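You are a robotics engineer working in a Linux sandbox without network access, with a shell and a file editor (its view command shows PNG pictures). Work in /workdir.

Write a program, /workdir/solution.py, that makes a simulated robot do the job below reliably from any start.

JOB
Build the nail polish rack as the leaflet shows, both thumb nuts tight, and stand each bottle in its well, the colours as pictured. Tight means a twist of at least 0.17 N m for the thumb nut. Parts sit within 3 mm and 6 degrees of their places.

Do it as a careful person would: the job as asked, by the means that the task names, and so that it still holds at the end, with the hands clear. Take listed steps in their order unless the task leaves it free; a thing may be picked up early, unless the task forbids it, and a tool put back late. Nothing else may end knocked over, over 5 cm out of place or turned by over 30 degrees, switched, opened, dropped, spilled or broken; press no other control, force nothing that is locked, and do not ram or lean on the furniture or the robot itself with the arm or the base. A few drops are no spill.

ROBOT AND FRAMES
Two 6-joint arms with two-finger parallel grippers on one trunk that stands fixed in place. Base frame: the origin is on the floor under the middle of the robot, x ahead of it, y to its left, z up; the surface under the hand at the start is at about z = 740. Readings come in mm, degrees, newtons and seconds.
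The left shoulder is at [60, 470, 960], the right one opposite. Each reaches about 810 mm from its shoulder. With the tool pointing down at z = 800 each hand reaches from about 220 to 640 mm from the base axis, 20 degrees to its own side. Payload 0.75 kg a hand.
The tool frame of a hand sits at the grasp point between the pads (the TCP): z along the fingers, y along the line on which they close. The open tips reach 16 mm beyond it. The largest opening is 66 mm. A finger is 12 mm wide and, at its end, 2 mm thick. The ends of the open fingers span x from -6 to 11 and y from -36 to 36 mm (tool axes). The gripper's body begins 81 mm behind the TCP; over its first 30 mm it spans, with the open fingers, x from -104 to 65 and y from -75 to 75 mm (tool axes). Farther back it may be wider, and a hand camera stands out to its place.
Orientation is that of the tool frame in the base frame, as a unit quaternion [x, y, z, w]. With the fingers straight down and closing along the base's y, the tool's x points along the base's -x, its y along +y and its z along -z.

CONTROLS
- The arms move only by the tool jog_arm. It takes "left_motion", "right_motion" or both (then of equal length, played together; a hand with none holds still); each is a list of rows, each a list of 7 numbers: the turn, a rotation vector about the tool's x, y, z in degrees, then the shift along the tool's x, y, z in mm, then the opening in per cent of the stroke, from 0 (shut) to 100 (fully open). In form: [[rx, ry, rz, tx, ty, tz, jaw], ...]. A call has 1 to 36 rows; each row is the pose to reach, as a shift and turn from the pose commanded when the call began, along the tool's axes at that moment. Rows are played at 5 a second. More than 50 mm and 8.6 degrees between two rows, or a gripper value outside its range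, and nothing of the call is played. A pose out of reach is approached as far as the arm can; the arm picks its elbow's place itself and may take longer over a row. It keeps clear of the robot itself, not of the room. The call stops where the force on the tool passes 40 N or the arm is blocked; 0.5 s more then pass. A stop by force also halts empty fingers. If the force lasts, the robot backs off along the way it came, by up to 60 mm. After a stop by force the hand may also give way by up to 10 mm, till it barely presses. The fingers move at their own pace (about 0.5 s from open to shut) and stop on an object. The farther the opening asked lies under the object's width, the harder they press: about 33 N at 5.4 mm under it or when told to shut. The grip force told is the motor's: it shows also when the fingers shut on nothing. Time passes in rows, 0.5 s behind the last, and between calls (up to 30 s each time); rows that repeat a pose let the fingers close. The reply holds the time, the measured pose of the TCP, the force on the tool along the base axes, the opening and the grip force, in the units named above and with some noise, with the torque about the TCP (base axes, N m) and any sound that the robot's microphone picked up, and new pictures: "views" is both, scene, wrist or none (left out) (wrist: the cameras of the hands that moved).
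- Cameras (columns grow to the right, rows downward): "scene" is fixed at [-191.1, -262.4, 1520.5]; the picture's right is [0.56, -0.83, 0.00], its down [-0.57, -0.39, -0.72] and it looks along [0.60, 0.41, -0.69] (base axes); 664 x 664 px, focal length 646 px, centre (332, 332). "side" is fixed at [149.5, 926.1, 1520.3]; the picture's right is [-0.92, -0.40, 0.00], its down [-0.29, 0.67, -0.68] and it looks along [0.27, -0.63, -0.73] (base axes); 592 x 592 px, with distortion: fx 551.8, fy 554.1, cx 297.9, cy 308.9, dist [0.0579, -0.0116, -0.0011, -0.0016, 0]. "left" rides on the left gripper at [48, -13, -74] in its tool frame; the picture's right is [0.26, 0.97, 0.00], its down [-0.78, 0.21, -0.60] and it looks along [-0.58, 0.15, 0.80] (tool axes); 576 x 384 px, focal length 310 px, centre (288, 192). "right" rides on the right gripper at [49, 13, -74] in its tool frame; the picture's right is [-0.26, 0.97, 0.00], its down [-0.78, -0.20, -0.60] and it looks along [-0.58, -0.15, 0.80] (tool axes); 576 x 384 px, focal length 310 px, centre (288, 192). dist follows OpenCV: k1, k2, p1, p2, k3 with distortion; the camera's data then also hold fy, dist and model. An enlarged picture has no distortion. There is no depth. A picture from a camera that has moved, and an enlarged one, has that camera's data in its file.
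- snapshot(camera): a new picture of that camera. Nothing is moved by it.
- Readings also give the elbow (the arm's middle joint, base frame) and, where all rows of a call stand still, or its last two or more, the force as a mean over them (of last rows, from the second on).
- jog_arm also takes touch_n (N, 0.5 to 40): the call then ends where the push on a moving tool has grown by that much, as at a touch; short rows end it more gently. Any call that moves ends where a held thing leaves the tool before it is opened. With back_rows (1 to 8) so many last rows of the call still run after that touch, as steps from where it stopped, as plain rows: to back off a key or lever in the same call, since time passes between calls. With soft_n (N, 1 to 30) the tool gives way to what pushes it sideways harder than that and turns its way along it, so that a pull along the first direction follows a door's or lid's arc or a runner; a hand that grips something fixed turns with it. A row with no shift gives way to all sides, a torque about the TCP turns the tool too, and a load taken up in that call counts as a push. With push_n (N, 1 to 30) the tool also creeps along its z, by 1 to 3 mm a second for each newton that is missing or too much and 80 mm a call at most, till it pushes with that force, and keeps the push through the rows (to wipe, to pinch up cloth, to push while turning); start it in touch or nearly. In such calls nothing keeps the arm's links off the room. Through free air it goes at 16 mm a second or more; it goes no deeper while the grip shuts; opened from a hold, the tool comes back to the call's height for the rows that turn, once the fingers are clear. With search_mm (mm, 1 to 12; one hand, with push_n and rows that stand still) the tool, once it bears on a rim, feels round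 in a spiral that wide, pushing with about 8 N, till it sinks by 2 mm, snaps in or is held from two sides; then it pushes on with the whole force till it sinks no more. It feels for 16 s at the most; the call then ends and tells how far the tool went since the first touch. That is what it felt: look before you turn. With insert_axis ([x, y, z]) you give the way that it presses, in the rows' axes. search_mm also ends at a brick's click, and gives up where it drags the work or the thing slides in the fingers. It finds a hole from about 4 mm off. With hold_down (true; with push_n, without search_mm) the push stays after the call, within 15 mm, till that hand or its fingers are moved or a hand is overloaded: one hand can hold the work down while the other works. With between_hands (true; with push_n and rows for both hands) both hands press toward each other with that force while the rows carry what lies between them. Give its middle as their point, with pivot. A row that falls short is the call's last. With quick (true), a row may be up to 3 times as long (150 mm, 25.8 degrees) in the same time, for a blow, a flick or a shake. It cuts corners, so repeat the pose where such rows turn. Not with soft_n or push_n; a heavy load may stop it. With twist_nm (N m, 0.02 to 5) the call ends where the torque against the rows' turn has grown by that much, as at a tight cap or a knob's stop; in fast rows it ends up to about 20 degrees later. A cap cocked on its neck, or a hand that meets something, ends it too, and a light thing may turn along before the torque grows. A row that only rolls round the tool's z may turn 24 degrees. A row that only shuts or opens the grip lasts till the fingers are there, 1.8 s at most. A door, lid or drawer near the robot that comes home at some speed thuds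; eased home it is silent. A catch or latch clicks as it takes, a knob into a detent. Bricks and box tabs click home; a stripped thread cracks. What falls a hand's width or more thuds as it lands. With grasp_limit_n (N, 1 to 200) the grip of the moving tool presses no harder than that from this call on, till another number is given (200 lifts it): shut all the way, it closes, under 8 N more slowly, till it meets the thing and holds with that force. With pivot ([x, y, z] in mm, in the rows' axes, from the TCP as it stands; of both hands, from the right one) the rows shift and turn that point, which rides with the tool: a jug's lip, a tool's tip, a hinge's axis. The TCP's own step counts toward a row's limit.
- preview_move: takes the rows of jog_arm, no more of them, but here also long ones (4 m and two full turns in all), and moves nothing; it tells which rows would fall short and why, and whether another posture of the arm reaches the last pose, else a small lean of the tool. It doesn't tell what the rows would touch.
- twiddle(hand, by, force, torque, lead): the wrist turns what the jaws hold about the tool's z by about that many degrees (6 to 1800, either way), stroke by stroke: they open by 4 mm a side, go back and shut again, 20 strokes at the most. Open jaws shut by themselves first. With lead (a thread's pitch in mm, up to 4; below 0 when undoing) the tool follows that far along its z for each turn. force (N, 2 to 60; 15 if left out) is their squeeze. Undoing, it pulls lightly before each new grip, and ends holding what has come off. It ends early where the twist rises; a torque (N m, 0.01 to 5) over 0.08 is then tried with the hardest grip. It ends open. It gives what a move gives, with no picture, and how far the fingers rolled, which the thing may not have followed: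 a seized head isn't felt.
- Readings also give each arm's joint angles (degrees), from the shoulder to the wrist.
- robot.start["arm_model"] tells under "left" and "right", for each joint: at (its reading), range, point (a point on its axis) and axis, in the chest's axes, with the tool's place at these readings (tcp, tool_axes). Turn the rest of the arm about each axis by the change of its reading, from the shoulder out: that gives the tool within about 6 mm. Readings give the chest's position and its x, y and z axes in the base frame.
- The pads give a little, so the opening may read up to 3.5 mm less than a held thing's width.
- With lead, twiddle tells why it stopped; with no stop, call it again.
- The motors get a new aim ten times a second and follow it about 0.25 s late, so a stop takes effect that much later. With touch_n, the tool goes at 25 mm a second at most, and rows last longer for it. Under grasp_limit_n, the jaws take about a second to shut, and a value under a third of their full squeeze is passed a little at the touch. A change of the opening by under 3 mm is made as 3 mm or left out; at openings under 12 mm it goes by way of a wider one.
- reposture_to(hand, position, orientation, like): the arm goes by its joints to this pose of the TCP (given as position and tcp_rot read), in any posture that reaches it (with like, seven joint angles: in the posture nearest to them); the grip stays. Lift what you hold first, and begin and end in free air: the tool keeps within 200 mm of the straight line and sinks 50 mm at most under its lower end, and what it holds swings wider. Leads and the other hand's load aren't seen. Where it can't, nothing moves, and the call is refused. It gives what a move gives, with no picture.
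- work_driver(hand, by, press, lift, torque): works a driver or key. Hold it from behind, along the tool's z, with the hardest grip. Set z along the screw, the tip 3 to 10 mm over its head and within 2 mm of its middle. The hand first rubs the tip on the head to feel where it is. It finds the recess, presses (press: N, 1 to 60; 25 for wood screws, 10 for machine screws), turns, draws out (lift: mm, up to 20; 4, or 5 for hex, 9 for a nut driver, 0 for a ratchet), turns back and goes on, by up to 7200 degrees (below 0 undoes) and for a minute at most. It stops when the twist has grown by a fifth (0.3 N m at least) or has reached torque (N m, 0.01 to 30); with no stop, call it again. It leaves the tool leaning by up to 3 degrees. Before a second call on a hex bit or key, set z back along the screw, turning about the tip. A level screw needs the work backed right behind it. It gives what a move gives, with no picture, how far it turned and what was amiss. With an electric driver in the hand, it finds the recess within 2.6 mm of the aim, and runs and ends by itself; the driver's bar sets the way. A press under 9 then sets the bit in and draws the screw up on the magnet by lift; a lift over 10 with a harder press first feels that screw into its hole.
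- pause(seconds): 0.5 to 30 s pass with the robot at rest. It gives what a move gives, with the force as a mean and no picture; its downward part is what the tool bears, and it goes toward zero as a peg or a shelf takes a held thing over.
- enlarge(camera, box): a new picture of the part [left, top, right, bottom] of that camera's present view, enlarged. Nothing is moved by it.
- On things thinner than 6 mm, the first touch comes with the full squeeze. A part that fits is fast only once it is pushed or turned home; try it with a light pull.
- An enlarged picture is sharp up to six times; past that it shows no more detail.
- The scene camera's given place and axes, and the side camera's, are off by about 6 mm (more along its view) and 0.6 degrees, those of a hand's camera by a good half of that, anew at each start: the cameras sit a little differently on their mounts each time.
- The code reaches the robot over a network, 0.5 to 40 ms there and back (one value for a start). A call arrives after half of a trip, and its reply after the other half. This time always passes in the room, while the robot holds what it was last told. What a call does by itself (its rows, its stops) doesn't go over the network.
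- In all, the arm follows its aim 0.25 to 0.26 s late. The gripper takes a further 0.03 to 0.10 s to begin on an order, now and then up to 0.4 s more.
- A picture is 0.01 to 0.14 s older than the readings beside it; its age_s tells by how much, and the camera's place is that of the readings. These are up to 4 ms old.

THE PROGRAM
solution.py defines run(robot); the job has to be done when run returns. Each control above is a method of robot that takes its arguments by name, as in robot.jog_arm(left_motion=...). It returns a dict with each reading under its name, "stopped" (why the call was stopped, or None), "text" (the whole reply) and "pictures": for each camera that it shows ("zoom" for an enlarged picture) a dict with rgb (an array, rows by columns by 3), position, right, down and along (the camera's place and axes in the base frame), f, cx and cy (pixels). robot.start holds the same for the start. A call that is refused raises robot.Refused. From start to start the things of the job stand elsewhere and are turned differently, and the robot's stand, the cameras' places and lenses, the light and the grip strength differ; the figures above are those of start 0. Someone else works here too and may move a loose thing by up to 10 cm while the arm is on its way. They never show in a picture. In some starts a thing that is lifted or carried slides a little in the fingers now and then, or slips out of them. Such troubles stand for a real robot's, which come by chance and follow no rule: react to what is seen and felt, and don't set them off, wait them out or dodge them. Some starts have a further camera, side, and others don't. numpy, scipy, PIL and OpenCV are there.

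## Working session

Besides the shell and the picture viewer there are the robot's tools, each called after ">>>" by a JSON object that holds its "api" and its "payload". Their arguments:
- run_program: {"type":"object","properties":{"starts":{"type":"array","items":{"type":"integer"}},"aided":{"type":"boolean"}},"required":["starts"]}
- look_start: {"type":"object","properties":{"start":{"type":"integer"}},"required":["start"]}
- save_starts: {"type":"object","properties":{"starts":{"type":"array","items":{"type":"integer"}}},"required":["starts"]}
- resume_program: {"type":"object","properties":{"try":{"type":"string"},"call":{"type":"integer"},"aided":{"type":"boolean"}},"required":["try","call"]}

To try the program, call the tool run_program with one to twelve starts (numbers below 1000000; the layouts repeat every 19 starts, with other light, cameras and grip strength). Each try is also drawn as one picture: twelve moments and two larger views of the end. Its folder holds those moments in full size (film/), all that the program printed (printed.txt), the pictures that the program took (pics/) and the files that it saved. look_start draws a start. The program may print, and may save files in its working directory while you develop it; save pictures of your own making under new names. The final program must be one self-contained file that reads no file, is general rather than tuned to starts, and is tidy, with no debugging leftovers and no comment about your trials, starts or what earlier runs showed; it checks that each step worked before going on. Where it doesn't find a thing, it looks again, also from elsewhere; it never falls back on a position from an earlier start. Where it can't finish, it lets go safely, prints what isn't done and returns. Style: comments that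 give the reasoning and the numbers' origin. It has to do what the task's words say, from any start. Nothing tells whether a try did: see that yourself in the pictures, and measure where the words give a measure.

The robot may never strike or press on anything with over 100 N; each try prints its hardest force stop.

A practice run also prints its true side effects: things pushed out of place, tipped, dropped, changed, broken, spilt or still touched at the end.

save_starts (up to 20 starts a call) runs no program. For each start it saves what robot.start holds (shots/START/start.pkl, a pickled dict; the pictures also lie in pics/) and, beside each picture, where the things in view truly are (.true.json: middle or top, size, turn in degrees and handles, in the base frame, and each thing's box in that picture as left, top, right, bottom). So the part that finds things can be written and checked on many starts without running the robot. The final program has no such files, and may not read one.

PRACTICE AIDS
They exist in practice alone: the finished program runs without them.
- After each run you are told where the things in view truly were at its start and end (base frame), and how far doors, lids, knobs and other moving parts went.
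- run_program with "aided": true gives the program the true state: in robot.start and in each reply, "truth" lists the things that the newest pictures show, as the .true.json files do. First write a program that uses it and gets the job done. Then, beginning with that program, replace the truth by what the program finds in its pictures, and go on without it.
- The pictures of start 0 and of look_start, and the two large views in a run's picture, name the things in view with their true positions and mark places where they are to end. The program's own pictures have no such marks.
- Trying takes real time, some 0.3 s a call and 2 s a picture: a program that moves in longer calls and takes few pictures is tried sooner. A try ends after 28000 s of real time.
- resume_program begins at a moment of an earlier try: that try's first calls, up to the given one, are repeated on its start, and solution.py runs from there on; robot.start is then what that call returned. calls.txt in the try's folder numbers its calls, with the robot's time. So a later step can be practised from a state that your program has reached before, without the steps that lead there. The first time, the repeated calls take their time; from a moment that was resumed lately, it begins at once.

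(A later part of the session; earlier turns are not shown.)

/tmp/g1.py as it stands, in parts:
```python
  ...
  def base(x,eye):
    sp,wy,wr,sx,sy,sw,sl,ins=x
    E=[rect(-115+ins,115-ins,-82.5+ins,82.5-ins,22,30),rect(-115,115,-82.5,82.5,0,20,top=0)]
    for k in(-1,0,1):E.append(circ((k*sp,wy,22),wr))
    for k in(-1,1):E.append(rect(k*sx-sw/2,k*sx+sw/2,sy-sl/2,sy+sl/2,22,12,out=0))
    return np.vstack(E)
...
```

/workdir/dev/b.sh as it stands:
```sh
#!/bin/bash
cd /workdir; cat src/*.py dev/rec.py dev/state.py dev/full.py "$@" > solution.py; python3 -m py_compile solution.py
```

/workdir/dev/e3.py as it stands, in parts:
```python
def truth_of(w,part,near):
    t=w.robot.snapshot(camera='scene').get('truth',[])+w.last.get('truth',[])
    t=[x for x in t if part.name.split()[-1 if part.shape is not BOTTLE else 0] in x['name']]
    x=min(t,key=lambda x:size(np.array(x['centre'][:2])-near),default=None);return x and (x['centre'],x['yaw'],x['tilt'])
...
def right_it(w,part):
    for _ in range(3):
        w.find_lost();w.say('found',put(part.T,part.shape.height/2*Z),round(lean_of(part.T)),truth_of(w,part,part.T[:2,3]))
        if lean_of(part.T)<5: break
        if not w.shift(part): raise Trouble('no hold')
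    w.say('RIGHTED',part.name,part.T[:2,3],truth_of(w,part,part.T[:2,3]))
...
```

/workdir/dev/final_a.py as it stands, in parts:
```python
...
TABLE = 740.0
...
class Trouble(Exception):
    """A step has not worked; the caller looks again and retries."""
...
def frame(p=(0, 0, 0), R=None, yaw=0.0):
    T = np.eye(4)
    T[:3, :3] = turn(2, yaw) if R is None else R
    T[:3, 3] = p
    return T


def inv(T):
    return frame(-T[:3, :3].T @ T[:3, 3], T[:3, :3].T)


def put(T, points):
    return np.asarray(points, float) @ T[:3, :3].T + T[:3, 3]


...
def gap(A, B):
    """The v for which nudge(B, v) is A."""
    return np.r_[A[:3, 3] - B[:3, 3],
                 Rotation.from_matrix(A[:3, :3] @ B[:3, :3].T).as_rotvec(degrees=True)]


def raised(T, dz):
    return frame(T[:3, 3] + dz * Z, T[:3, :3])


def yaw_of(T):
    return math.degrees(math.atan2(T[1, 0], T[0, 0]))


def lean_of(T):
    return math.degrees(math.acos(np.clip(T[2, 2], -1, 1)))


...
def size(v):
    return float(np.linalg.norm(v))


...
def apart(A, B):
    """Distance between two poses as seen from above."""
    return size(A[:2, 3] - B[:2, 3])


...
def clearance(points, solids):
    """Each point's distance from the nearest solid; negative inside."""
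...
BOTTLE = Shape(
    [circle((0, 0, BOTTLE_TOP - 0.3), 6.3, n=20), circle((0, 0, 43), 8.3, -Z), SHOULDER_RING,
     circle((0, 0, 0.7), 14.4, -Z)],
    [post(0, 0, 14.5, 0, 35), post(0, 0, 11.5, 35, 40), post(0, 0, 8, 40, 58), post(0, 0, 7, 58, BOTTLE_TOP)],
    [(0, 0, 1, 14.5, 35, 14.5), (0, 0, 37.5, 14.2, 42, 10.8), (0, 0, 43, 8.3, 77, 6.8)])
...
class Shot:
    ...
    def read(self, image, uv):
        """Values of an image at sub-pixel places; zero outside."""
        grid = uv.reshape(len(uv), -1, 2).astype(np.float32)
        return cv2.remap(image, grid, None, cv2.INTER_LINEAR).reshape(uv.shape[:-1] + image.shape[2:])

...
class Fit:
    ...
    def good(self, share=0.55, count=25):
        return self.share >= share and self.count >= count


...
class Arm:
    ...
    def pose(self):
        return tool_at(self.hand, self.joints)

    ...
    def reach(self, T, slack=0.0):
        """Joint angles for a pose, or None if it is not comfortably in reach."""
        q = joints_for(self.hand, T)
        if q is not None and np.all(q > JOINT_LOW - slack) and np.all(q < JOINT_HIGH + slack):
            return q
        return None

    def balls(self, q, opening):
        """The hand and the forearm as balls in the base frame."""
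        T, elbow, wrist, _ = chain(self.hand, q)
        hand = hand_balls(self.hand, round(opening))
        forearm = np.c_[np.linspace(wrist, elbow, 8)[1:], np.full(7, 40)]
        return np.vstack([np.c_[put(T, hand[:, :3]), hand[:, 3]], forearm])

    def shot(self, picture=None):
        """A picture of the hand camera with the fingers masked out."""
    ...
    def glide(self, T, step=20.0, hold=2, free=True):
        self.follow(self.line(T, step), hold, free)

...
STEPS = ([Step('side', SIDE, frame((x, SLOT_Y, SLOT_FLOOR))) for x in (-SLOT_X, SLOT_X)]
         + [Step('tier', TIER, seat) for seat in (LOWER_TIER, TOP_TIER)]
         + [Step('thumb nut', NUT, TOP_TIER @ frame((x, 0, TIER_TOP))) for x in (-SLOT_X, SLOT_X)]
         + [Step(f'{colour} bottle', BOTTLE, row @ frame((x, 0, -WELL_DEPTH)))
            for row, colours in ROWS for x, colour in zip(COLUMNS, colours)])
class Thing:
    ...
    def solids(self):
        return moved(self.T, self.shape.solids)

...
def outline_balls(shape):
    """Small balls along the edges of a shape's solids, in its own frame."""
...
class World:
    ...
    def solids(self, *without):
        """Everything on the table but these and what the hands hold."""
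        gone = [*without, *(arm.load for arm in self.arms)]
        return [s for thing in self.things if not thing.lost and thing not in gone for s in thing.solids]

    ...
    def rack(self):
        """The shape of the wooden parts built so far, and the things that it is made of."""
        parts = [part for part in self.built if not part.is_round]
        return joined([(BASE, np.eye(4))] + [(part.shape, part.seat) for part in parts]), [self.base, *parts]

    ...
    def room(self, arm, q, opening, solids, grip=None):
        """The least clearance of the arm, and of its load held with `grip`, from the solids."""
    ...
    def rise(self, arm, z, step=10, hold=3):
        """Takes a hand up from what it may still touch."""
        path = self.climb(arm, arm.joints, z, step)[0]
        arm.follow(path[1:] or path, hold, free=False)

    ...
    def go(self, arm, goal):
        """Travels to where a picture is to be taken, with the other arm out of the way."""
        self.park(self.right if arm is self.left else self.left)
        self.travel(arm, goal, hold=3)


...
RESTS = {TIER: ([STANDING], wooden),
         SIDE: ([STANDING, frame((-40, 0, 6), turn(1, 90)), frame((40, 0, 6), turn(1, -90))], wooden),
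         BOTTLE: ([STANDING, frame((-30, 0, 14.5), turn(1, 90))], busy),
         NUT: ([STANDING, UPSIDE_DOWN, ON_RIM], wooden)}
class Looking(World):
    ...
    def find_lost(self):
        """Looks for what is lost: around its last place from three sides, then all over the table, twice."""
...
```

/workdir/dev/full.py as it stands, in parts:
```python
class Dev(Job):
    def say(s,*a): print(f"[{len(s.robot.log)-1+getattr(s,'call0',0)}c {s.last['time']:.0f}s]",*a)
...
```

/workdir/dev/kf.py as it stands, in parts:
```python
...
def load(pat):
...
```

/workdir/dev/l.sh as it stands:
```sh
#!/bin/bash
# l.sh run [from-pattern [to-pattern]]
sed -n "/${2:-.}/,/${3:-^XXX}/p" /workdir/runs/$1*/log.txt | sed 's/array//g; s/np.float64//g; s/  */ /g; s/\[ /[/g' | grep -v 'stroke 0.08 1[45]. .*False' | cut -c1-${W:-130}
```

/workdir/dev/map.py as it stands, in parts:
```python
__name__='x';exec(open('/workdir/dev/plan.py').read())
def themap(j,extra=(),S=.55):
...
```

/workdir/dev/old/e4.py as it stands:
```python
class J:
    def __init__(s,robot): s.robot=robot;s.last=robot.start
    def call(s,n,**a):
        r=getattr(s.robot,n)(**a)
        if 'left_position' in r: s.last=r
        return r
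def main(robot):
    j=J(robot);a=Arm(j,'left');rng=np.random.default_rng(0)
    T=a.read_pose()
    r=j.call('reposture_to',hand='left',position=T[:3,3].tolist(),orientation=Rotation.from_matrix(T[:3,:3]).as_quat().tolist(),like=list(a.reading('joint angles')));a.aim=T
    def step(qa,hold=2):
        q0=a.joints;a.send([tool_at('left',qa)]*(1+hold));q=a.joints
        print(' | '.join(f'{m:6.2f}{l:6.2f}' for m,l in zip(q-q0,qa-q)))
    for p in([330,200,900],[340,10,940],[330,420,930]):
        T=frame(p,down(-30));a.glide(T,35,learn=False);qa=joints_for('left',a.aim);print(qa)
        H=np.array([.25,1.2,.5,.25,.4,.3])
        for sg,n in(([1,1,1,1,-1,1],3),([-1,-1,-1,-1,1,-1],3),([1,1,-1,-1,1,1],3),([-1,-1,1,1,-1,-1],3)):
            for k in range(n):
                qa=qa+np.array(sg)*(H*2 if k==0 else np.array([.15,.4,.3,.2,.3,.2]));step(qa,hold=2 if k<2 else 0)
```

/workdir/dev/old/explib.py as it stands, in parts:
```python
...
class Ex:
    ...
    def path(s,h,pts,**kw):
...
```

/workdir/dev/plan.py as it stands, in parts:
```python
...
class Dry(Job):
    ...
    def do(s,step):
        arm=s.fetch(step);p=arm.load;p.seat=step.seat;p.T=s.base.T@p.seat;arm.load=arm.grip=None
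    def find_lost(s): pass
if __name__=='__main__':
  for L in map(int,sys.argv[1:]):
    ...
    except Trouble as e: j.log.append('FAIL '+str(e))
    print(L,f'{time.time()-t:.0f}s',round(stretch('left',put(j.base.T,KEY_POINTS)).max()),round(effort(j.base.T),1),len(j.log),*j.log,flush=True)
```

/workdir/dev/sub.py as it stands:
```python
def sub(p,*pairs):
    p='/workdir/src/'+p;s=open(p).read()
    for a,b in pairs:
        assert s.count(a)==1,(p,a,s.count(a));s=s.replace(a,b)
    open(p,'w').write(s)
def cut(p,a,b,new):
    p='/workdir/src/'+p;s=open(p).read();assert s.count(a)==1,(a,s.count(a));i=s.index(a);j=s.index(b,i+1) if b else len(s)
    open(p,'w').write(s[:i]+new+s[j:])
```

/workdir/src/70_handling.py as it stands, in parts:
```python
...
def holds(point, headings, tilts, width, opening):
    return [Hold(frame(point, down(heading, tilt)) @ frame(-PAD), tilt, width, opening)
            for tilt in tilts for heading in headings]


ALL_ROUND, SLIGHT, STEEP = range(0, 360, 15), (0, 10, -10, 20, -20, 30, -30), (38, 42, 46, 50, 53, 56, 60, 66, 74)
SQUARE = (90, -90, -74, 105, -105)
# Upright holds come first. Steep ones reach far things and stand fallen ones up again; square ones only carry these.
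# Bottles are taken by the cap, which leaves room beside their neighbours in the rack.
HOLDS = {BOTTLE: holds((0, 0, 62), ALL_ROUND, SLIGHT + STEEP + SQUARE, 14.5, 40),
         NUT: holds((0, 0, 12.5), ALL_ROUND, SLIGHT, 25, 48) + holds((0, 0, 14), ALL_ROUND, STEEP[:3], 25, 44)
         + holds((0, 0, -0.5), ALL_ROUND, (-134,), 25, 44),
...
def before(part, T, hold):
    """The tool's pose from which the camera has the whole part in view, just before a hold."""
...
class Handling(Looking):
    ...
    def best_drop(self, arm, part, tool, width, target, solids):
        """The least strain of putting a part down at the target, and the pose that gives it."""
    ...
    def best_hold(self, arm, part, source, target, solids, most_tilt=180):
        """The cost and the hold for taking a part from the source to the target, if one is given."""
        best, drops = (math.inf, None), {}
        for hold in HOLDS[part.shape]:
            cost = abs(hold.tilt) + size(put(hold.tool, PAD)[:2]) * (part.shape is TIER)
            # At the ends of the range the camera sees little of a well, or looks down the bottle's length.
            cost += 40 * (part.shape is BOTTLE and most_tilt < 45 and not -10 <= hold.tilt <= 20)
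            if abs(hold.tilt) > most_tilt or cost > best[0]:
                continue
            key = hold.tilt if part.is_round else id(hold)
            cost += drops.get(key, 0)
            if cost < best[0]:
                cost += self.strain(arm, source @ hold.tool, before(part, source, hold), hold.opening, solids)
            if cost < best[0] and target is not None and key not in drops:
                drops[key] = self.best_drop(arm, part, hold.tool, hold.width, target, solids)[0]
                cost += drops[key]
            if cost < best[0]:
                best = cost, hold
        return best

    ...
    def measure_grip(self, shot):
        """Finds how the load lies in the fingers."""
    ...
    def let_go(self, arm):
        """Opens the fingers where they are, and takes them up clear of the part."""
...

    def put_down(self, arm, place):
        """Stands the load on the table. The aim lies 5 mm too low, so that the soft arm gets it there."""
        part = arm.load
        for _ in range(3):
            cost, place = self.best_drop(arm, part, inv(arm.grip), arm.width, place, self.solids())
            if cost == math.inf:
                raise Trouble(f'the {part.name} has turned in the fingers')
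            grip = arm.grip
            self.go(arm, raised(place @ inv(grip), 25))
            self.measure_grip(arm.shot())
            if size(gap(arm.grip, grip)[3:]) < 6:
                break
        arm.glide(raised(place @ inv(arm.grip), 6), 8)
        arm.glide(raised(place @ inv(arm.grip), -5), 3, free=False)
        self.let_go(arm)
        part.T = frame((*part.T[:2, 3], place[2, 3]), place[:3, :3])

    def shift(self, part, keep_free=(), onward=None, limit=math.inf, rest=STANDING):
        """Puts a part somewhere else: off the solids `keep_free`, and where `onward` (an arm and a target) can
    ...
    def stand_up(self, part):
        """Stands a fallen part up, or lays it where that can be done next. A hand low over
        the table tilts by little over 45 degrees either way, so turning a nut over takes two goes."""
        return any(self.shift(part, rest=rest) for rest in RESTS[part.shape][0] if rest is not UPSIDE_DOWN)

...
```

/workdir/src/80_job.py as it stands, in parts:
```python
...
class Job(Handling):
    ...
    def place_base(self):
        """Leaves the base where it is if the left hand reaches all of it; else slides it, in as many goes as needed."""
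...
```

```bash
cd /workdir; python3 - <<'E'
exec(open('dev/sub.py').read())
cut('70_handling.py',"    def put_down(self, arm, place):","        self.let_go(arm)\n",
'''    def holds_as_before(self, arm):
        """Whether a new picture shows the load, and shows it swung by less than would topple a bottle."""
        grip = arm.grip
        return self.measure_grip(arm.shot()).good(0.6, 15) and size(gap(arm.grip, grip)[3:]) < 6

    def put_down(self, arm, place):
        """Stands the load on the table. The aim lies 5 mm too low, so that the soft arm gets it there."""
        part = arm.load
        for tries_left in (3, 2, 1, 0):
            cost, place = self.best_drop(arm, part, inv(arm.grip), arm.width, place, self.solids())
            if cost == math.inf:
                raise Trouble(f'the {part.name} has turned in the fingers')
            self.go(arm, raised(place @ inv(arm.grip), 25 if tries_left % 2 else 45))
            if self.holds_as_before(arm) or not tries_left:
                arm.glide(raised(place @ inv(arm.grip), 6), 8)
                arm.glide(raised(place @ inv(arm.grip), -5), 3, free=False)
                if not tries_left or self.holds_as_before(arm):
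                    break
                self.rise(arm, arm.pose[2, 3] + 25, 8)
''')
E
cat > dev/fallen.py <<'E'
exec(open('/workdir/dev/plan.py').read().split("if __name__")[0])
def setup(L):
    f=f'/tmp/fallen_{L}.pkl'
    j=Dry(L)
    if not os.path.exists(f):
        j.place_base();out=[]
        for st in STEPS:
            out.append([(t.T,t.seat) for t in j.things]);j.do(st)
        pickle.dump(out,open(f,'wb'))
    return j,pickle.load(open(f,'rb'))
def case(L,seed):
    j,S=setup(L);rng=np.random.default_rng(seed*100+L);k=rng.integers(6,15)
    for t,(T,seat) in zip(j.things,S[k]): t.T,t.seat=T,seat
    p=next(p for p in j.loose if p.name==STEPS[k].name);j.log=[]
    while 1:
        c=(np.array([330,-40]) if rng.random()<.7 else p.T[:2,3])+rng.normal(size=2)*60
        T=frame((*c,740),yaw=rng.uniform(0,360))@RESTS[BOTTLE][0][1]
        pts=put(T,outline_balls(BOTTLE)[:,:3])
        if clearance(pts,j.solids(p)).min()>0 and clearance(pts,j.table).max()<0: break
    p.T=T;return j,k,p,clearance(pts,j.solids(p)).min()
if 'fallen.py' in sys.argv[0]:
  for L in map(int,sys.argv[2:]):
    for seed in range(int(sys.argv[1])):
        j,k,p,c=case(L,seed);t=time.time();T=p.T
        try: j.do(STEPS[k]);r='ok'
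        except Trouble as e: r='FAIL '+str(e)
        print(L,seed,r,f'{time.time()-t:.0f}s',put(T,(0,0,39))[:2].round(),T[:2,2].round(1),'gap',round(c),*j.log,flush=True)
E
(timeout 570 python3 dev/fallen.py 8 18 5 > /tmp/f1.out 2>&1 &) ; timeout 570 python3 dev/fallen.py 8 0 9 > /tmp/f2.out 2>&1; cat /tmp/f1.out /tmp/f2.out | cut -c1-170
```

```text
18 0 ok 2s [459. 392.] [ 1.  -0.2] gap 106 Lwhi53>(420,400) Lwhi
18 1 ok 2s [ 493. -480.] [-1.  -0.2] gap 165 Rora46>(330,-38) Lora10
18 2 FAIL the green bottle is out of reach 2s [374. -27.] [0.5 0.8] gap 15
18 3 ok 3s [ 454. -119.] [-1.   0.3] gap 75 Lpur46>(455,315) Lpur
18 4 ok 25s [ 383. -283.] [0.9 0.4] gap 61 Ryel90>(392,-328) Ryel46>(330,-38) Lyel
18 5 ok 7s [338. -44.] [ 0.9 -0.4] gap 39 Rbla46>(312,-38) Lbla
18 6 ok 1s [ 324. -114.] [ 0.4 -0.9] gap 83 Rpur46>(320,-38) Lpur
18 7 ok 2s [336. -37.] [-1.   0.1] gap 48 Lred74>(392,318) Lred
5 0 ok 1s [ 448. -190.] [0.9 0.3] gap 79 Rred74>(245,-78) Lred10
5 1 ok 2s [ 398. -171.] [0.3 0.9] gap 10 Rbla66>(248,-130) Rbla10
5 2 FAIL the yellow bottle is out of reach 1s [435.  -3.] [-0.9  0.5] gap 25
5 3 FAIL the black bottle is out of reach 1s [401. -28.] [0.9 0.5] gap 10
5 4 FAIL the orange bottle is out of reach 1s [278. -44.] [0.8 0.6] gap 1
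5 5 ok 2s [ 558. -197.] [ 0.2 -1. ] gap 23 Rpin46>(245,-78) Lpin10
5 6 ok 1s [ 280. -207.] [-0.3  0.9] gap 66 Rbla74>(248,-130) Rbla10
5 7 ok 1s [ 320. -235.] [ 0.6 -0.8] gap 33 Rbla46>(248,-130) Rbla10
0 0 ok 2s [ 346. -126.] [ 0.6 -0.8] gap 22 Rpin46>(348,-128) Rpin
0 1 ok 34s [458. -83.] [-0.7 -0.7] gap 5 Rred-90>(468,-119) Rred46>(452,-145) Rred
0 2 ok 24s [ 321. -126.] [0.9 0.4] gap 4 Rblu90>(332,-270) Rblu46>(288,-132) Rblu10
0 3 ok 43s [ 390. -166.] [-1.  -0.1] gap 9 Rpin>(390,-352) Rblu105>(422,-125) Lblu50>(445,400) Lblu
0 4 ok 2s [ 365. -141.] [ 0.5 -0.8] gap 39 Rpin46>(352,-125) Rpin
0 5 ok 10s [ 569. -124.] [-1.   0.2] gap 34 Rgre46>(248,-115) Rgre10
0 6 FAIL the black bottle is out of reach 1s [590. 150.] [0.9 0.5] gap 17
0 7 FAIL the black bottle is out of reach 1s [538.  56.] [-1.  -0.1] gap 41
9 0 ok 2s [ 496. -276.] [1.  0.2] gap 30 Rora74>(372,-68) Lora20
9 1 ok 160s [307. -46.] [-1.  -0.3] gap 34 Ryel-74>(337,-47) Ryel46>(345,-50) Lyel10
9 2 ok 2s [ 370. -245.] [0.8 0.6] gap 76 Rred46>(348,-50) Lred10
9 3 ok 3s [ 292. -131.] [0. 1.] gap 42 Lgre56>(375,318) Lgre
9 4 ok 31s [ 408. -256.] [ 0.3 -1. ] gap 21 Rpur105>(440,-230) Rpur50>(348,-50) Lpur10
9 5 ok 37s [ 578. -231.] [ 1.  -0.2] gap 82 Rwhi90>(512,-265) Rwhi50>(348,-50) Rwhi10
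9 6 ok 2s [ 431. -133.] [ 0.4 -0.9] gap 118 Rwhi46>(348,-50) Rwhi10
9 7 ok 17s [ 481. -118.] [ 0.8 -0.6] gap 94 Rpin50>(265,-42) Lpin
```

```bash
cd /workdir; python3 - <<'E'
exec(open('dev/sub.py').read())
sub('70_handling.py',
("""# Bottles are taken by the cap, which leaves room beside their neighbours in the rack.
HOLDS = {BOTTLE: holds((0, 0, 62), ALL_ROUND, SLIGHT + STEEP + SQUARE, 14.5, 40),
""","""# Bottles are taken by the cap, which leaves room beside their neighbours in the rack; by the body only
# to carry a fallen one into the open.
HOLDS = {BOTTLE: holds((0, 0, 62), ALL_ROUND, SLIGHT + STEEP + SQUARE, 14.5, 40)
         + holds((0, 0, 16), ALL_ROUND, (68, -68, 90, -90, 112, -112, 135, -135), 29, 46),
"""),
("key = hold.tilt if part.is_round else id(hold)","key = (hold.tilt, hold.width) if part.is_round else id(hold)"))
E
cat > /tmp/t3.py <<'E'
exec(open('/workdir/dev/fallen.py').read())
for a in sys.argv[1:]:
    L,seed=map(int,a.split(','))
    j,k,p,c=case(L,seed);t=time.time();T=p.T
    try: j.do(STEPS[k]);r='ok'
    except Trouble as e: r='FAIL '+str(e)
    print(L,seed,r,f'{time.time()-t:.0f}s',put(T,(0,0,39))[:2].round(),T[:2,2].round(1),'gap',round(c),j.base.T[:2,3].round(),round(yaw_of(j.base.T)),*j.log,flush=True)
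E
(timeout 570 python3 /tmp/t3.py 18,2 5,2 5,3 > /tmp/f1.out 2>&1 &) ; timeout 570 python3 /tmp/t3.py 5,4 0,6 0,7 > /tmp/f2.out 2>&1; sleep 30; cat /tmp/f1.out /tmp/f2.out | cut -c1-190
```

```text
18 2 ok 36s [374. -27.] [0.5 0.8] gap 15 [350. 140.] -90 Rgre112>(418,-100) Lgre46>(455,315) Lgre
5 2 FAIL the yellow bottle is out of reach 2s [435.  -3.] [-0.9  0.5] gap 25 [290. 100.] -90
5 3 FAIL the black bottle is out of reach 2s [401. -28.] [0.9 0.5] gap 10 [290. 100.] -90
5 4 FAIL the orange bottle is out of reach 3s [278. -44.] [0.8 0.6] gap 1 [290. 100.] -90
0 6 ok 29s [590. 150.] [0.9 0.5] gap 17 [346.  21.] 7 Lbla112>(512,185) Lbla46>(492,200) Lbla
0 7 FAIL the black bottle is out of reach 2s [538.  56.] [-1.  -0.1] gap 41 [346.  21.] 7
```

```bash
cd /workdir; cat > /tmp/t4.py <<'E'
exec(open('/workdir/dev/fallen.py').read())
for a in sys.argv[1:]:
    L,seed=map(int,a.split(','))
    j,k,p,c=case(L,seed);print('==',a,[(o.name[:3],o.T[:2,3].round()) for o in j.loose if o is not p and apart(o.T,p.T)<170])
    for arm in j.arms:
        out=[]
        for h in HOLDS[BOTTLE]:
            tool=p.T@h.tool
            if abs(tool[2,1])>.3 or tool[2,2]>-.5: continue
            q,hi=arm.reach(tool),arm.reach(before(p,p.T,h),2)
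            if q is None: continue
            b=arm.balls(q,h.opening)
            if (b[:,2]-1.3*b[:,3]).min()<TABLE: continue
            out.append((h.tilt,round(h.width),round(tool[2,1],1),round(j.room(arm,q,h.opening,j.solids(p))),None if hi is None else round(j.room(arm,hi,h.opening,j.solids(p)))))
        print(arm.hand,str(out).replace('np.float64',''))
E
python3 /tmp/t4.py 5,2 5,3 5,4 0,7
```

```text
== 5,2 [('gre', array([ 406., -108.])), ('pin', array([531., -90.])), ('whi', array([ 321., -101.]))]
left [(46, 14, (0.0), -38, -21), (46, 14, (-0.3), -36, -16), (50, 14, (0.0), -45, -26), (50, 14, (-0.3), -32, -15), (53, 14, (0.0), -42, -26), (56, 14, (0.0), -39, -20), (60, 14, (0.0), -44, -11), (66, 14, (0.0), -29, -20), (74, 14, (0.0), -27, -25), (90, 14, (0.0), -29, None), (-90, 14, (0.0), -6, 28), (-74, 14, (0.0), -16, -10), (68, 29, (0.0), -31, -24), (-68, 29, (0.0), 6, -15)]
right [(46, 14, (-0.3), -36, -16), (50, 14, (-0.3), -32, -15), (66, 14, (0.0), -29, -20), (74, 14, (0.0), -27, -25), (-74, 14, (0.0), -16, -6), (68, 29, (0.0), -31, -24), (-68, 29, (0.0), 11, -12)]
== 5,3 [('ora', array([255., -53.])), ('gre', array([ 406., -108.])), ('whi', array([ 321., -101.]))]
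left []
right [(90, 14, (0.0), 6, 2), (-90, 14, (0.0), 1, 20), (105, 14, (0.0), -17, -5), (-105, 14, (0.0), -23, -3), (90, 29, (0.0), -18, 1), (-90, 29, (0.0), -18, 19), (112, 29, (0.0), -21, -4), (-112, 29, (0.0), -19, -8), (135, 29, (0.0), -15, -7), (-135, 29, (0.0), -12, 2)]
== 5,4 [('gre', array([ 406., -108.])), ('whi', array([ 321., -101.]))]
left [(46, 14, (0.0), -18, -19), (46, 14, (-0.3), -28, -25), (50, 14, (0.0), -22, -18), (50, 14, (-0.3), -30, -19), (53, 14, (0.0), -25, -18), (56, 14, (0.0), -23, -17), (60, 14, (0.0), -21, -17), (66, 14, (0.0), -24, -2), (74, 14, (0.0), -24, 13), (90, 14, (0.0), -18, 23), (-90, 14, (0.0), -18, 7), (-74, 14, (0.0), -22, -4), (105, 14, (0.0), -18, 35), (-105, 14, (0.0), -18, 17), (68, 29, (0.0), -25, 4), (-68, 29, (0.0), -13, -13), (90, 29, (0.0), -17, 21), (-90, 29, (0.0), 4, 6), (112, 29, (0.0), 0, 21), (-112, 29, (0.0), -26, 19)]
right [(66, 14, (0.0), -24, -2), (74, 14, (0.0), -24, 13), (90, 14, (0.0), -18, 23), (-90, 14, (0.0), -18, 7), (-74, 14, (0.0), -22, -4), (105, 14, (0.0), -18, 35), (-105, 14, (0.0), -18, 17), (68, 29, (0.0), -25, 4), (-68, 29, (0.0), -13, -13), (90, 29, (0.0), -17, 21), (-90, 29, (0.0), 4, 6), (112, 29, (0.0), -1, 21), (-112, 29, (0.0), -26, 19), (135, 29, (0.0), -29, -23), (-135, 29, (0.0), -64, -20)]
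== 0,7 []
left [(46, 14, (0.0), -34, -17), (46, 14, (0.3), -36, -29), (46, 14, (-0.3), -27, -15), (50, 14, (0.0), -26, -16), (50, 14, (0.3), -31, -30), (50, 14, (-0.3), -32, -10), (53, 14, (0.0), -25, -16), (56, 14, (0.0), -26, -11), (60, 14, (0.0), -24, -2), (66, 14, (0.0), -16, 13), (74, 14, (0.0), -15, 23), (-74, 14, (0.0), 0, 15)]
right [(46, 14, (-0.3), -26, -15), (50, 14, (-0.3), -32, -10)]
```

```bash
cd /workdir; python3 - <<'E'
exec(open('dev/sub.py').read())
sub('70_handling.py',
("SQUARE = (90, -90, -74, 105, -105)","SQUARE = (90, -90, 82, -82, 98, -98, -74, 105, -105)"),
("""         + holds((0, 0, 16), ALL_ROUND, (68, -68, 90, -90, 112, -112, 135, -135), 29, 46),
""","""         + holds((0, 0, 16), ALL_ROUND, SQUARE + (66, -66, 118, -118, 135, -135), 29, 46),
"""))
E
cat dev/e3.py dev/state.py; (timeout 500 python3 /tmp/t3.py 5,2 5,3 > /tmp/f1.out 2>&1 &) ; timeout 500 python3 /tmp/t3.py 5,4 0,7 > /tmp/f2.out 2>&1; sleep 40; cat /tmp/f1.out /tmp/f2.out | cut -c1-190
```

```text
def truth_of(w,part,near):
    t=w.robot.snapshot(camera='scene').get('truth',[])+w.last.get('truth',[])
    t=[x for x in t if part.name.split()[-1 if part.shape is not BOTTLE else 0] in x['name']]
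    x=min(t,key=lambda x:size(np.array(x['centre'][:2])-near),default=None);return x and (x['centre'],x['yaw'],x['tilt'])
def topple(w,part,rng):
    w.find_lost();solids=w.solids(part)
    c,hold,arm=min([(*w.best_hold(a,part,part.T,None,solids),a) for a in w.arms],key=lambda o:o[0])
    if hold is None: raise Trouble('no first hold')
    room=np.minimum(distances(solids,748),-distances(w.table,TABLE)+35);ok=np.argwhere((room>65)&(abs(stretch(arm.hand,GRID)-450)<110))
    for n in range(3000):
        p=GRID[tuple(ok[rng.integers(len(ok))])]
        tip=frame(R=turn(2,rng.uniform(0,360)))@frame(R=turn(1,rng.choice([-1,1])*38));T=frame((*p,TABLE+25))@tip
        if w.strain(arm,T@hold.tool,raised(T@hold.tool,50),50,solids)<25: break
    else: raise Trouble('no place')
    w.pick(arm,part,hold);w.go(arm,raised(T@hold.tool,20));arm.glide(T@hold.tool)
    part.T=arm.pose@arm.grip;part.lost=True;arm.load=arm.grip=None;arm.set_jaw(66);w.call('pause',seconds=1);w.rise(arm,900,25)
    w.say('DROPPED',part.name,p,truth_of(w,part,p))
def right_it(w,part):
    for _ in range(3):
        w.find_lost();w.say('found',put(part.T,part.shape.height/2*Z),round(lean_of(part.T)),truth_of(w,part,part.T[:2,3]))
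        if lean_of(part.T)<5: break
        if not w.shift(part): raise Trouble('no hold')
    w.say('RIGHTED',part.name,part.T[:2,3],truth_of(w,part,part.T[:2,3]))
def main(robot):
    w=Dev(robot);w.attempt(w.survey);w.find_lost();rng=np.random.default_rng(int(abs(w.base.T[0,3]*100)))
    Dev.tour=lambda *a:[]
    B={p.name.split()[0]:p for p in w.parts if p.shape is BOTTLE}
    for k,part in enumerate([B['white'],w.parts[0],B['black'],B[rng.choice(['yellow','orange'])],w.parts[1],B[rng.choice(['red','pink','green','blue','purple'])]]):
        try:
            topple(w,part,rng);save_state(w,f'r_{k}')
            for n in range(3):
                try: right_it(w,part);break
                except Trouble as e:
                    w.say('TROUBLE',e);w.get_clear()
                    for a in w.arms:
                        if a.load: w.put_aside(a)
                    if 'not to be seen' in str(e) or 'no hold' in str(e): raise
        except Trouble as e:
            w.say('GAVE UP',e);w.get_clear()
            for p in [p for p in w.parts if p.lost]:
                t=truth_of(w,p,p.T[:2,3]);p.found(frame((*t[0][:2],740)) if t else frame((2000,0,740)))
    w.say('END')

SHAPES=[BASE,SIDE,TIER,NUT,BOTTLE,HOLDER,LEAFLET]
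import io
def save_state(w,name):
    n=len(w.robot.log)-1+getattr(w,'call0',0)
    class P(pickle.Pickler):
        def persistent_id(s,o):
            if o is w: return('job',)
            if isinstance(o,Shape): return('shape',SHAPES.index(o))
            if isinstance(o,Thing): return('thing',w.things.index(o))
            if isinstance(o,Arm): return('arm',w.arms.index(o))
    f=open(name+'.pkl','wb');pickle.dump(n,f)
    P(f).dump(({k:v for k,v in w.__dict__.items() if k not in('robot','last')},[a.__dict__ for a in w.arms],[t.__dict__ for t in w.things]));f.close()
    return n
def load_state(cls,robot,f,live=True):
    if live: robot.start=robot.pause(seconds=.5)
    robot.start['pictures']={h:dict(position=(0,0,0),right=X,down=Y,along=Z) for h in HANDS}
    w=cls(robot);arms,things=w.arms,w.things
    class U(pickle.Unpickler):
        def persistent_load(s,p): return w if p[0]=='job' else {'shape':SHAPES,'thing':things,'arm':arms}[p[0]][p[1]]
    f=open('/workdir/runs/'+f+'.pkl','rb');n=pickle.load(f);d,a,t=U(f).load();w.__dict__.update(d);w.call0=n
    for o,x in zip(arms+things,a+t): o.__dict__.update(x)
    return w
5 2 FAIL the yellow bottle is out of reach 3s [435.  -3.] [-0.9  0.5] gap 25 [290. 100.] -90
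5 3 FAIL the black bottle is out of reach 3s [401. -28.] [0.9 0.5] gap 10 [290. 100.] -90
5 4 ok 100s [278. -44.] [0.8 0.6] gap 1 [290. 100.] -90 Lora105>(375,290) Lora46>(375,290) Lora
0 7 FAIL the black bottle is out of reach 3s [538.  56.] [-1.  -0.1] gap 41 [346.  21.] 7
```

```bash
cd /workdir; python3 - <<'E'
s=open('dev/e3.py').read()
s=s[:s.index('def right_it')]+'''def right_it(w,part,body):
    for _ in range(4):
        w.find_lost();w.say('found',put(part.T,part.shape.height/2*Z),round(lean_of(part.T)),truth_of(w,part,part.T[:2,3]))
        if lean_of(part.T)<5: break
        if body:
            body.pop();full=HOLDS[BOTTLE];HOLDS[BOTTLE]=[h for h in full if h.width>20]
            try: ok=w.shift(part,rest=RESTS[BOTTLE][0][1])
            finally: HOLDS[BOTTLE]=full
            w.say('body carry',ok)
        elif not w.stand_up(part): raise Trouble('no hold')
    w.say('RIGHTED',part.name,part.T[:2,3],truth_of(w,part,part.T[:2,3]))
'''+s[s.index('def main'):]
s=s.replace("try: right_it(w,part);break","try: right_it(w,part,body);break").replace("            for n in range(3):\n                try: right","            body=[1]*(part.shape is BOTTLE)\n            for n in range(3):\n                try: right")
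open('dev/e4.py','w').write(s)
E
dev/b.sh dev/e4.py
```

```text
(no output)
```

>>> {"api": "run_program", "payload": {"starts": [95,99,105], "aided": true}}

```text
start 95: the program ran to its end; ended at 667 s after 251 calls; force stops 0; side effects: none; picture: runs/041_start95/film.png
truly, at the start (base frame, mm): rack base middle [346.0, 21.0, 751.0], turned 7.0 degrees; stepped rack side middle [362.0, 339.0, 804.0], turned -107.0 degrees; rack tier middle [432.0, 644.0, 749.0], turned 16.0 degrees; stepped rack side middle [342.0, 276.0, 804.0], turned -107.0 degrees; rack tier middle [461.0, 505.0, 749.0], turned -166.0 degrees; red nail polish middle [475.0, -173.0, 779.0], turned -106.0 degrees; pink nail polish middle [378.0, -121.0, 779.0], turned 0.0 degrees; white nail polish middle [237.0, 217.0, 779.0], turned 38.0 degrees; orange nail polish middle [336.0, -194.0, 779.0], turned 9.0 degrees; yellow nail polish middle [431.0, -241.0, 779.0], turned 22.0 degrees; green nail polish middle [595.0, -163.0, 779.0], turned 95.0 degrees; blue nail polish middle [458.0, -118.0, 779.0], turned 22.0 degrees; purple nail polish middle [538.0, -57.0, 779.0], turned 121.0 degrees; black nail polish middle [587.0, 47.0, 779.0], turned -43.0 degrees; thumb nut middle [398.0, 158.0, 746.0], turned 147.0 degrees; thumb nut middle [350.0, 159.0, 746.0], turned 74.0 degrees
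truly, at the end (base frame, mm): rack base middle [346.0, 21.0, 751.0], turned 7.0 degrees; stepped rack side middle [484.0, 400.0, 798.0], turned 90.0 degrees; rack tier middle [432.0, 644.0, 749.0], turned 16.0 degrees; stepped rack side middle [492.0, 184.0, 798.0], turned 60.0 degrees; rack tier middle [461.0, 505.0, 749.0], turned -166.0 degrees; red nail polish middle [475.0, -173.0, 779.0], turned -106.0 degrees; pink nail polish middle [378.0, -121.0, 779.0], turned 0.0 degrees; white nail polish middle [521.0, 261.0, 779.0], turned 118.0 degrees; orange nail polish middle [415.0, -420.0, 779.0], turned 150.0 degrees; yellow nail polish middle [431.0, -241.0, 779.0], turned 22.0 degrees; green nail polish middle [562.0, -416.0, 779.0], turned -165.0 degrees; blue nail polish middle [458.0, -118.0, 779.0], turned 22.0 degrees; purple nail polish middle [538.0, -57.0, 779.0], turned 121.0 degrees; black nail polish middle [470.0, 301.0, 779.0], turned 39.0 degrees; thumb nut middle [398.0, 158.0, 746.0], turned 147.0 degrees; thumb nut middle [350.0, 159.0, 746.0], turned 74.0 degrees
[251c 666s] END
real 1025

start 99: the program ran to its end; ended at 683 s after 234 calls; force stops 0; side effects: rack blue is still touched; picture: runs/041_start99/film.png
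truly, at the start (base frame, mm): rack base middle [523.0, -9.0, 751.0], turned -67.0 degrees; stepped rack side middle [581.0, 346.0, 804.0], turned -103.0 degrees; rack tier middle [632.0, 426.0, 749.0], turned 178.0 degrees; stepped rack side middle [565.0, 282.0, 804.0], turned -103.0 degrees; rack tier middle [518.0, 635.0, 749.0], turned -84.0 degrees; red nail polish middle [335.0, -51.0, 779.0], turned -117.0 degrees; pink nail polish middle [249.0, -224.0, 779.0], turned 75.0 degrees; white nail polish middle [341.0, 264.0, 779.0], turned 50.0 degrees; orange nail polish middle [320.0, 69.0, 779.0], turned 140.0 degrees; yellow nail polish middle [530.0, -214.0, 779.0], turned -92.0 degrees; green nail polish middle [440.0, -207.0, 779.0], turned 2.0 degrees; blue nail polish middle [655.0, -192.0, 779.0], turned -70.0 degrees; purple nail polish middle [262.0, 97.0, 779.0], turned 79.0 degrees; black nail polish middle [446.0, -357.0, 779.0], turned 74.0 degrees; thumb nut middle [449.0, 548.0, 746.0], turned 21.0 degrees; thumb nut middle [244.0, 201.0, 746.0], turned -158.0 degrees
truly, at the end (base frame, mm): rack base middle [523.0, -9.0, 751.0], turned -67.0 degrees; stepped rack side middle [450.0, 315.0, 746.0], turned 164.0 degrees; rack tier middle [632.0, 426.0, 749.0], turned 178.0 degrees; stepped rack side middle [404.0, 441.0, 798.0], turned 31.0 degrees; rack tier middle [518.0, 635.0, 749.0], turned -84.0 degrees; red nail polish middle [335.0, -51.0, 779.0], turned -117.0 degrees; pink nail polish middle [249.0, -224.0, 779.0], turned 75.0 degrees; white nail polish middle [415.0, 615.0, 779.0], turned -52.0 degrees; orange nail polish middle [348.0, 663.0, 779.0], turned 111.0 degrees; yellow nail polish middle [530.0, -214.0, 779.0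], turned -92.0 degrees; green nail polish middle [440.0, -207.0, 779.0], turned 2.0 degrees; blue nail polish middle [349.0, -223.0, 838.0], turned 10.0 degrees; purple nail polish middle [262.0, 97.0, 779.0], turned 79.0 degrees; black nail polish middle [536.0, -375.0, 779.0], turned 14.0 degrees; thumb nut middle [450.0, 548.0, 746.0], turned 21.0 degrees; thumb nut middle [244.0, 201.0, 746.0], turned -158.0 degrees
[234c 683s] END
real 1075

start 105: the program ran to its end; ended at 543 s after 214 calls; force stops 0; side effects: none; picture: runs/041_start105/film.png
truly, at the start (base frame, mm): rack base middle [500.0, 87.0, 751.0], turned -166.0 degrees; stepped rack side middle [486.0, 314.0, 804.0], turned -70.0 degrees; rack tier middle [499.0, 570.0, 749.0], turned 175.0 degrees; stepped rack side middle [509.0, 252.0, 804.0], turned -70.0 degrees; rack tier middle [341.0, 424.0, 749.0], turned -10.0 degrees; red nail polish middle [392.0, -363.0, 779.0], turned 7.0 degrees; pink nail polish middle [669.0, -297.0, 779.0], turned -48.0 degrees; white nail polish middle [578.0, -101.0, 779.0], turned -141.0 degrees; orange nail polish middle [341.0, -282.0, 779.0], turned 96.0 degrees; yellow nail polish middle [250.0, -167.0, 779.0], turned 179.0 degrees; green nail polish middle [485.0, -394.0, 779.0], turned -3.0 degrees; blue nail polish middle [380.0, -145.0, 779.0], turned 46.0 degrees; purple nail polish middle [573.0, -173.0, 779.0], turned 129.0 degrees; black nail polish middle [257.0, -23.0, 779.0], turned -154.0 degrees; thumb nut middle [241.0, 265.0, 746.0], turned -31.0 degrees; thumb nut middle [286.0, 52.0, 746.0], turned 106.0 degrees
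truly, at the end (base frame, mm): rack base middle [500.0, 87.0, 751.0], turned -166.0 degrees; stepped rack side middle [540.0, 438.0, 798.0], turned 30.0 degrees; rack tier middle [499.0, 570.0, 749.0], turned 175.0 degrees; stepped rack side middle [371.0, 304.0, 798.0], turned 29.0 degrees; rack tier middle [341.0, 424.0, 749.0], turned -10.0 degrees; red nail polish middle [392.0, -363.0, 779.0], turned 7.0 degrees; pink nail polish middle [669.0, -297.0, 779.0], turned -48.0 degrees; white nail polish middle [375.0, 204.0, 779.0], turned -54.0 degrees; orange nail polish middle [341.0, -282.0, 779.0], turned 96.0 degrees; yellow nail polish middle [329.0, -539.0, 779.0], turned 104.0 degrees; green nail polish middle [485.0, -394.0, 779.0], turned -3.0 degrees; blue nail polish middle [380.0, -145.0, 779.0], turned 46.0 degrees; purple nail polish middle [573.0, -173.0, 779.0], turned 129.0 degrees; black nail polish middle [540.0, -480.0, 779.0], turned 101.0 degrees; thumb nut middle [241.0, 265.0, 746.0], turned -31.0 degrees; thumb nut middle [286.0, 52.0, 746.0], turned 106.0 degrees
[214c 543s] END
real 873
```

```bash
cd /workdir; W=150 dev/l.sh 041_start99; W=150 dev/l.sh 041_start95 | grep -E "TROUBLE|GAVE|body|RIGHT"; W=150 dev/l.sh 041_start105 | grep -E "TROUBLE|GAVE|body|RIGHT"
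```

```text
[0c 0s] ==== survey 
[45c 82s] lost [] [1.2 0.2 -0. -1.6 -2.5 1.2] [-1.2 0.1 -0. 1.1 1.4 1.5]
[45c 82s] pick left white bottle 0 [347.5 261.1]
[58c 128s] DROPPED white bottle [397.5 610. ] ([401.0, 566.0, 755.0], -19.0, 90)
[58c 128s] find_lost ['white bottle']
[61c 132s] found [411.3 563.4 754.4] 90 ([401.0, 566.0, 755.0], -19.0, 90)
[61c 132s] body carry False
[62c 132s] found [411.3 563.4 754.4] 90 ([401.0, 566.0, 755.0], -19.0, 90)
[62c 132s] pick left white bottle 46 [424.7 600. ]
[69c 187s] put_down left [420. 610.]
 grip 0.74 56 [-4.3 1.3 4.4 -0.9 -4.4 0.9]
 grip 0.76 58 [-0.4 0. 0.4 -0. -0.5 0. ]
[79c 214s] found [420.4 610.5 779. ] 0 ([415.0, 615.0, 779.0], -52.0, 0)
[80c 214s] RIGHTED white bottle [420.4 610.5] ([415.0, 615.0, 779.0], -52.0, 0)
[80c 214s] pick left side 0 [586.9 340. ]
[93c 243s] DROPPED side [407.5 257.5] ([450.0, 315.0, 746.0], 82.0, 90)
[93c 243s] find_lost ['side']
[96c 246s] found [456.2 310.6 745.7] 86 ([450.0, 315.0, 746.0], 82.0, 90)
[96c 246s] TROUBLE no hold
[96c 246s] GAVE UP no hold
[96c 246s] pick right black bottle 0 [442.6 -362.9]
[109c 287s] DROPPED black bottle [537.5 -420. ] ([515.0, -463.0, 755.0], 154.0, 90)
[109c 287s] find_lost ['black bottle']
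[112c 291s] found [511. -469.3 754.5] 90 ([515.0, -463.0, 755.0], 154.0, 90)
[112c 291s] body carry False
[113c 291s] found [511. -469.3 754.5] 90 ([515.0, -463.0, 755.0], 154.0, 90)
[113c 291s] pick right black bottle 46 [529.5 -435. ]
[121c 345s] put_down right [530. -380.]
 grip 0.81 58 [-1. -1.1 2.3 0.8 -0.4 -0.8]
 grip 0.8 60 [-1.8 0.4 0.7 -0.1 -3.2 0.1]
[131c 368s] found [531.4 -378.5 779. ] 0 ([536.0, -375.0, 779.0], 14.0, 0)
[132c 368s] RIGHTED black bottle [531.4 -378.5] ([536.0, -375.0, 779.0], 14.0, 0)
[132c 368s] pick left orange bottle 0 [323.1 66.3]
[145c 399s] DROPPED orange bottle [390. 685.] ([335.0, 723.0, 755.0], 70.0, 90)
[145c 399s] find_lost ['orange bottle']
[148c 404s] found [348. 720.5 754.4] 90 ([335.0, 723.0, 755.0], 70.0, 90)
[148c 404s] body carry False
[149c 404s] found [348. 720.5 754.4] 90 ([335.0, 723.0, 755.0], 70.0, 90)
[149c 404s] pick left orange bottle 46 [384.8 707.6]
[155c 461s] put_down left [357.5 660. ]
 grip 0.78 58 [-1.1 1.3 1.9 -1. -0.1 1.1]
 grip 0.8 60 [-1.6 0.2 1.6 -0.1 -2.1 0.1]
[165c 486s] found [358.3 659.1 779. ] 0 ([348.0, 663.0, 779.0], 111.0, 0)
[166c 486s] RIGHTED orange bottle [358.3 659.1] ([348.0, 663.0, 779.0], 111.0, 0)
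[166c 486s] pick left side 0 [570.8 276. ]
[179c 508s] DROPPED side [402.5 455. ] ([375.0, 386.0, 754.0], -108.0, 82)
[179c 508s] find_lost ['side']
[182c 512s] found [382.1 383.1 746.1] 90 ([375.0, 386.0, 754.0], -108.0, 82)
[182c 512s] pick left side 50 [400.9 438.5]
[188c 535s] put_down left [410. 437.5]
 grip 0.91 99 [-2.3 0.8 0.8 -0.2 -8.1 1. ]
 grip 0.89 97 [-0. 0. 0. 0. -0.1 0.1]
 grip 0.9 99 [0.3 0.1 -0.3 -0.1 0.5 -0. ]
[199c 555s] found [411.7 437.8 798.5] 0 ([404.0, 441.0, 798.0], 31.0, 0)
[200c 555s] RIGHTED side [411.7 437.8] ([404.0, 441.0, 798.0], 31.0, 0)
[200c 555s] pick right blue bottle 30 [654.4 -201.1]
[214c 584s] DROPPED blue bottle [337.5 -212.5] ([292.0, -190.0, 755.0], 64.0, 90)
[214c 584s] find_lost ['blue bottle']
[217c 589s] found [291.9 -191.1 754.5] 90 ([292.0, -190.0, 755.0], 64.0, 90)
[217c 589s] body carry False
[218c 589s] found [291.9 -191.1 754.5] 90 ([292.0, -190.0, 755.0], 64.0, 90)
[218c 589s] pick right blue bottle 90 [326.8 -208.5]
[224c 653s] put_down right [332.5 -233.5]
 grip 0.7 46 [0.6 1. -0.7 0. 0.2 0. ]
 grip 0.77 20 [-3.2 1. -15.5 0. 49.5 0.1]
[230c 670s] TROUBLE the blue bottle has turned in the fingers
[231c 673s] put_down right [347.5 -260. ]
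 grip 0.77 20 [-1.4 -0.2 -0.4 0. 19.7 0. ]
[233c 679s] GAVE UP the blue bottle has turned in the fingers
[234c 683s] END
[62c 133s] body carry False
[80c 203s] RIGHTED white bottle [520.2 263.4] ([521.0, 261.0, 779.0], 118.0, 0)
[112c 279s] RIGHTED side [481.8 401.9] ([484.0, 400.0, 798.0], 90.0, 0)
[128c 309s] body carry False
[146c 388s] RIGHTED black bottle [469.7 305.3] ([470.0, 301.0, 779.0], 39.0, 0)
[162c 420s] body carry False
[182c 496s] RIGHTED orange bottle [413.8 -416.9] ([415.0, -420.0, 779.0], 150.0, 0)
[215c 563s] RIGHTED side [491.3 186.7] ([492.0, 184.0, 798.0], 60.0, 0)
[231c 596s] body carry False
[251c 666s] RIGHTED green bottle [564.5 -416.9] ([562.0, -416.0, 779.0], -165.0, 0)
[61c 130s] body carry False
[80c 204s] RIGHTED white bottle [374. 206.6] ([375.0, 204.0, 779.0], -54.0, 0)
[113c 278s] RIGHTED side [539.6 440.2] ([540.0, 438.0, 798.0], 30.0, 0)
[131c 313s] body carry False
[141c 369s] TROUBLE the black bottle has turned in the fingers
[168c 422s] RIGHTED black bottle [539.2 -478.4] ([540.0, -480.0, 779.0], 101.0, 0)
[174c 434s] GAVE UP the way is out of reach
[209c 530s] RIGHTED side [369.1 304.6] ([371.0, 304.0, 798.0], 29.0, 0)
[212c 540s] GAVE UP the green bottle is not where it was
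```

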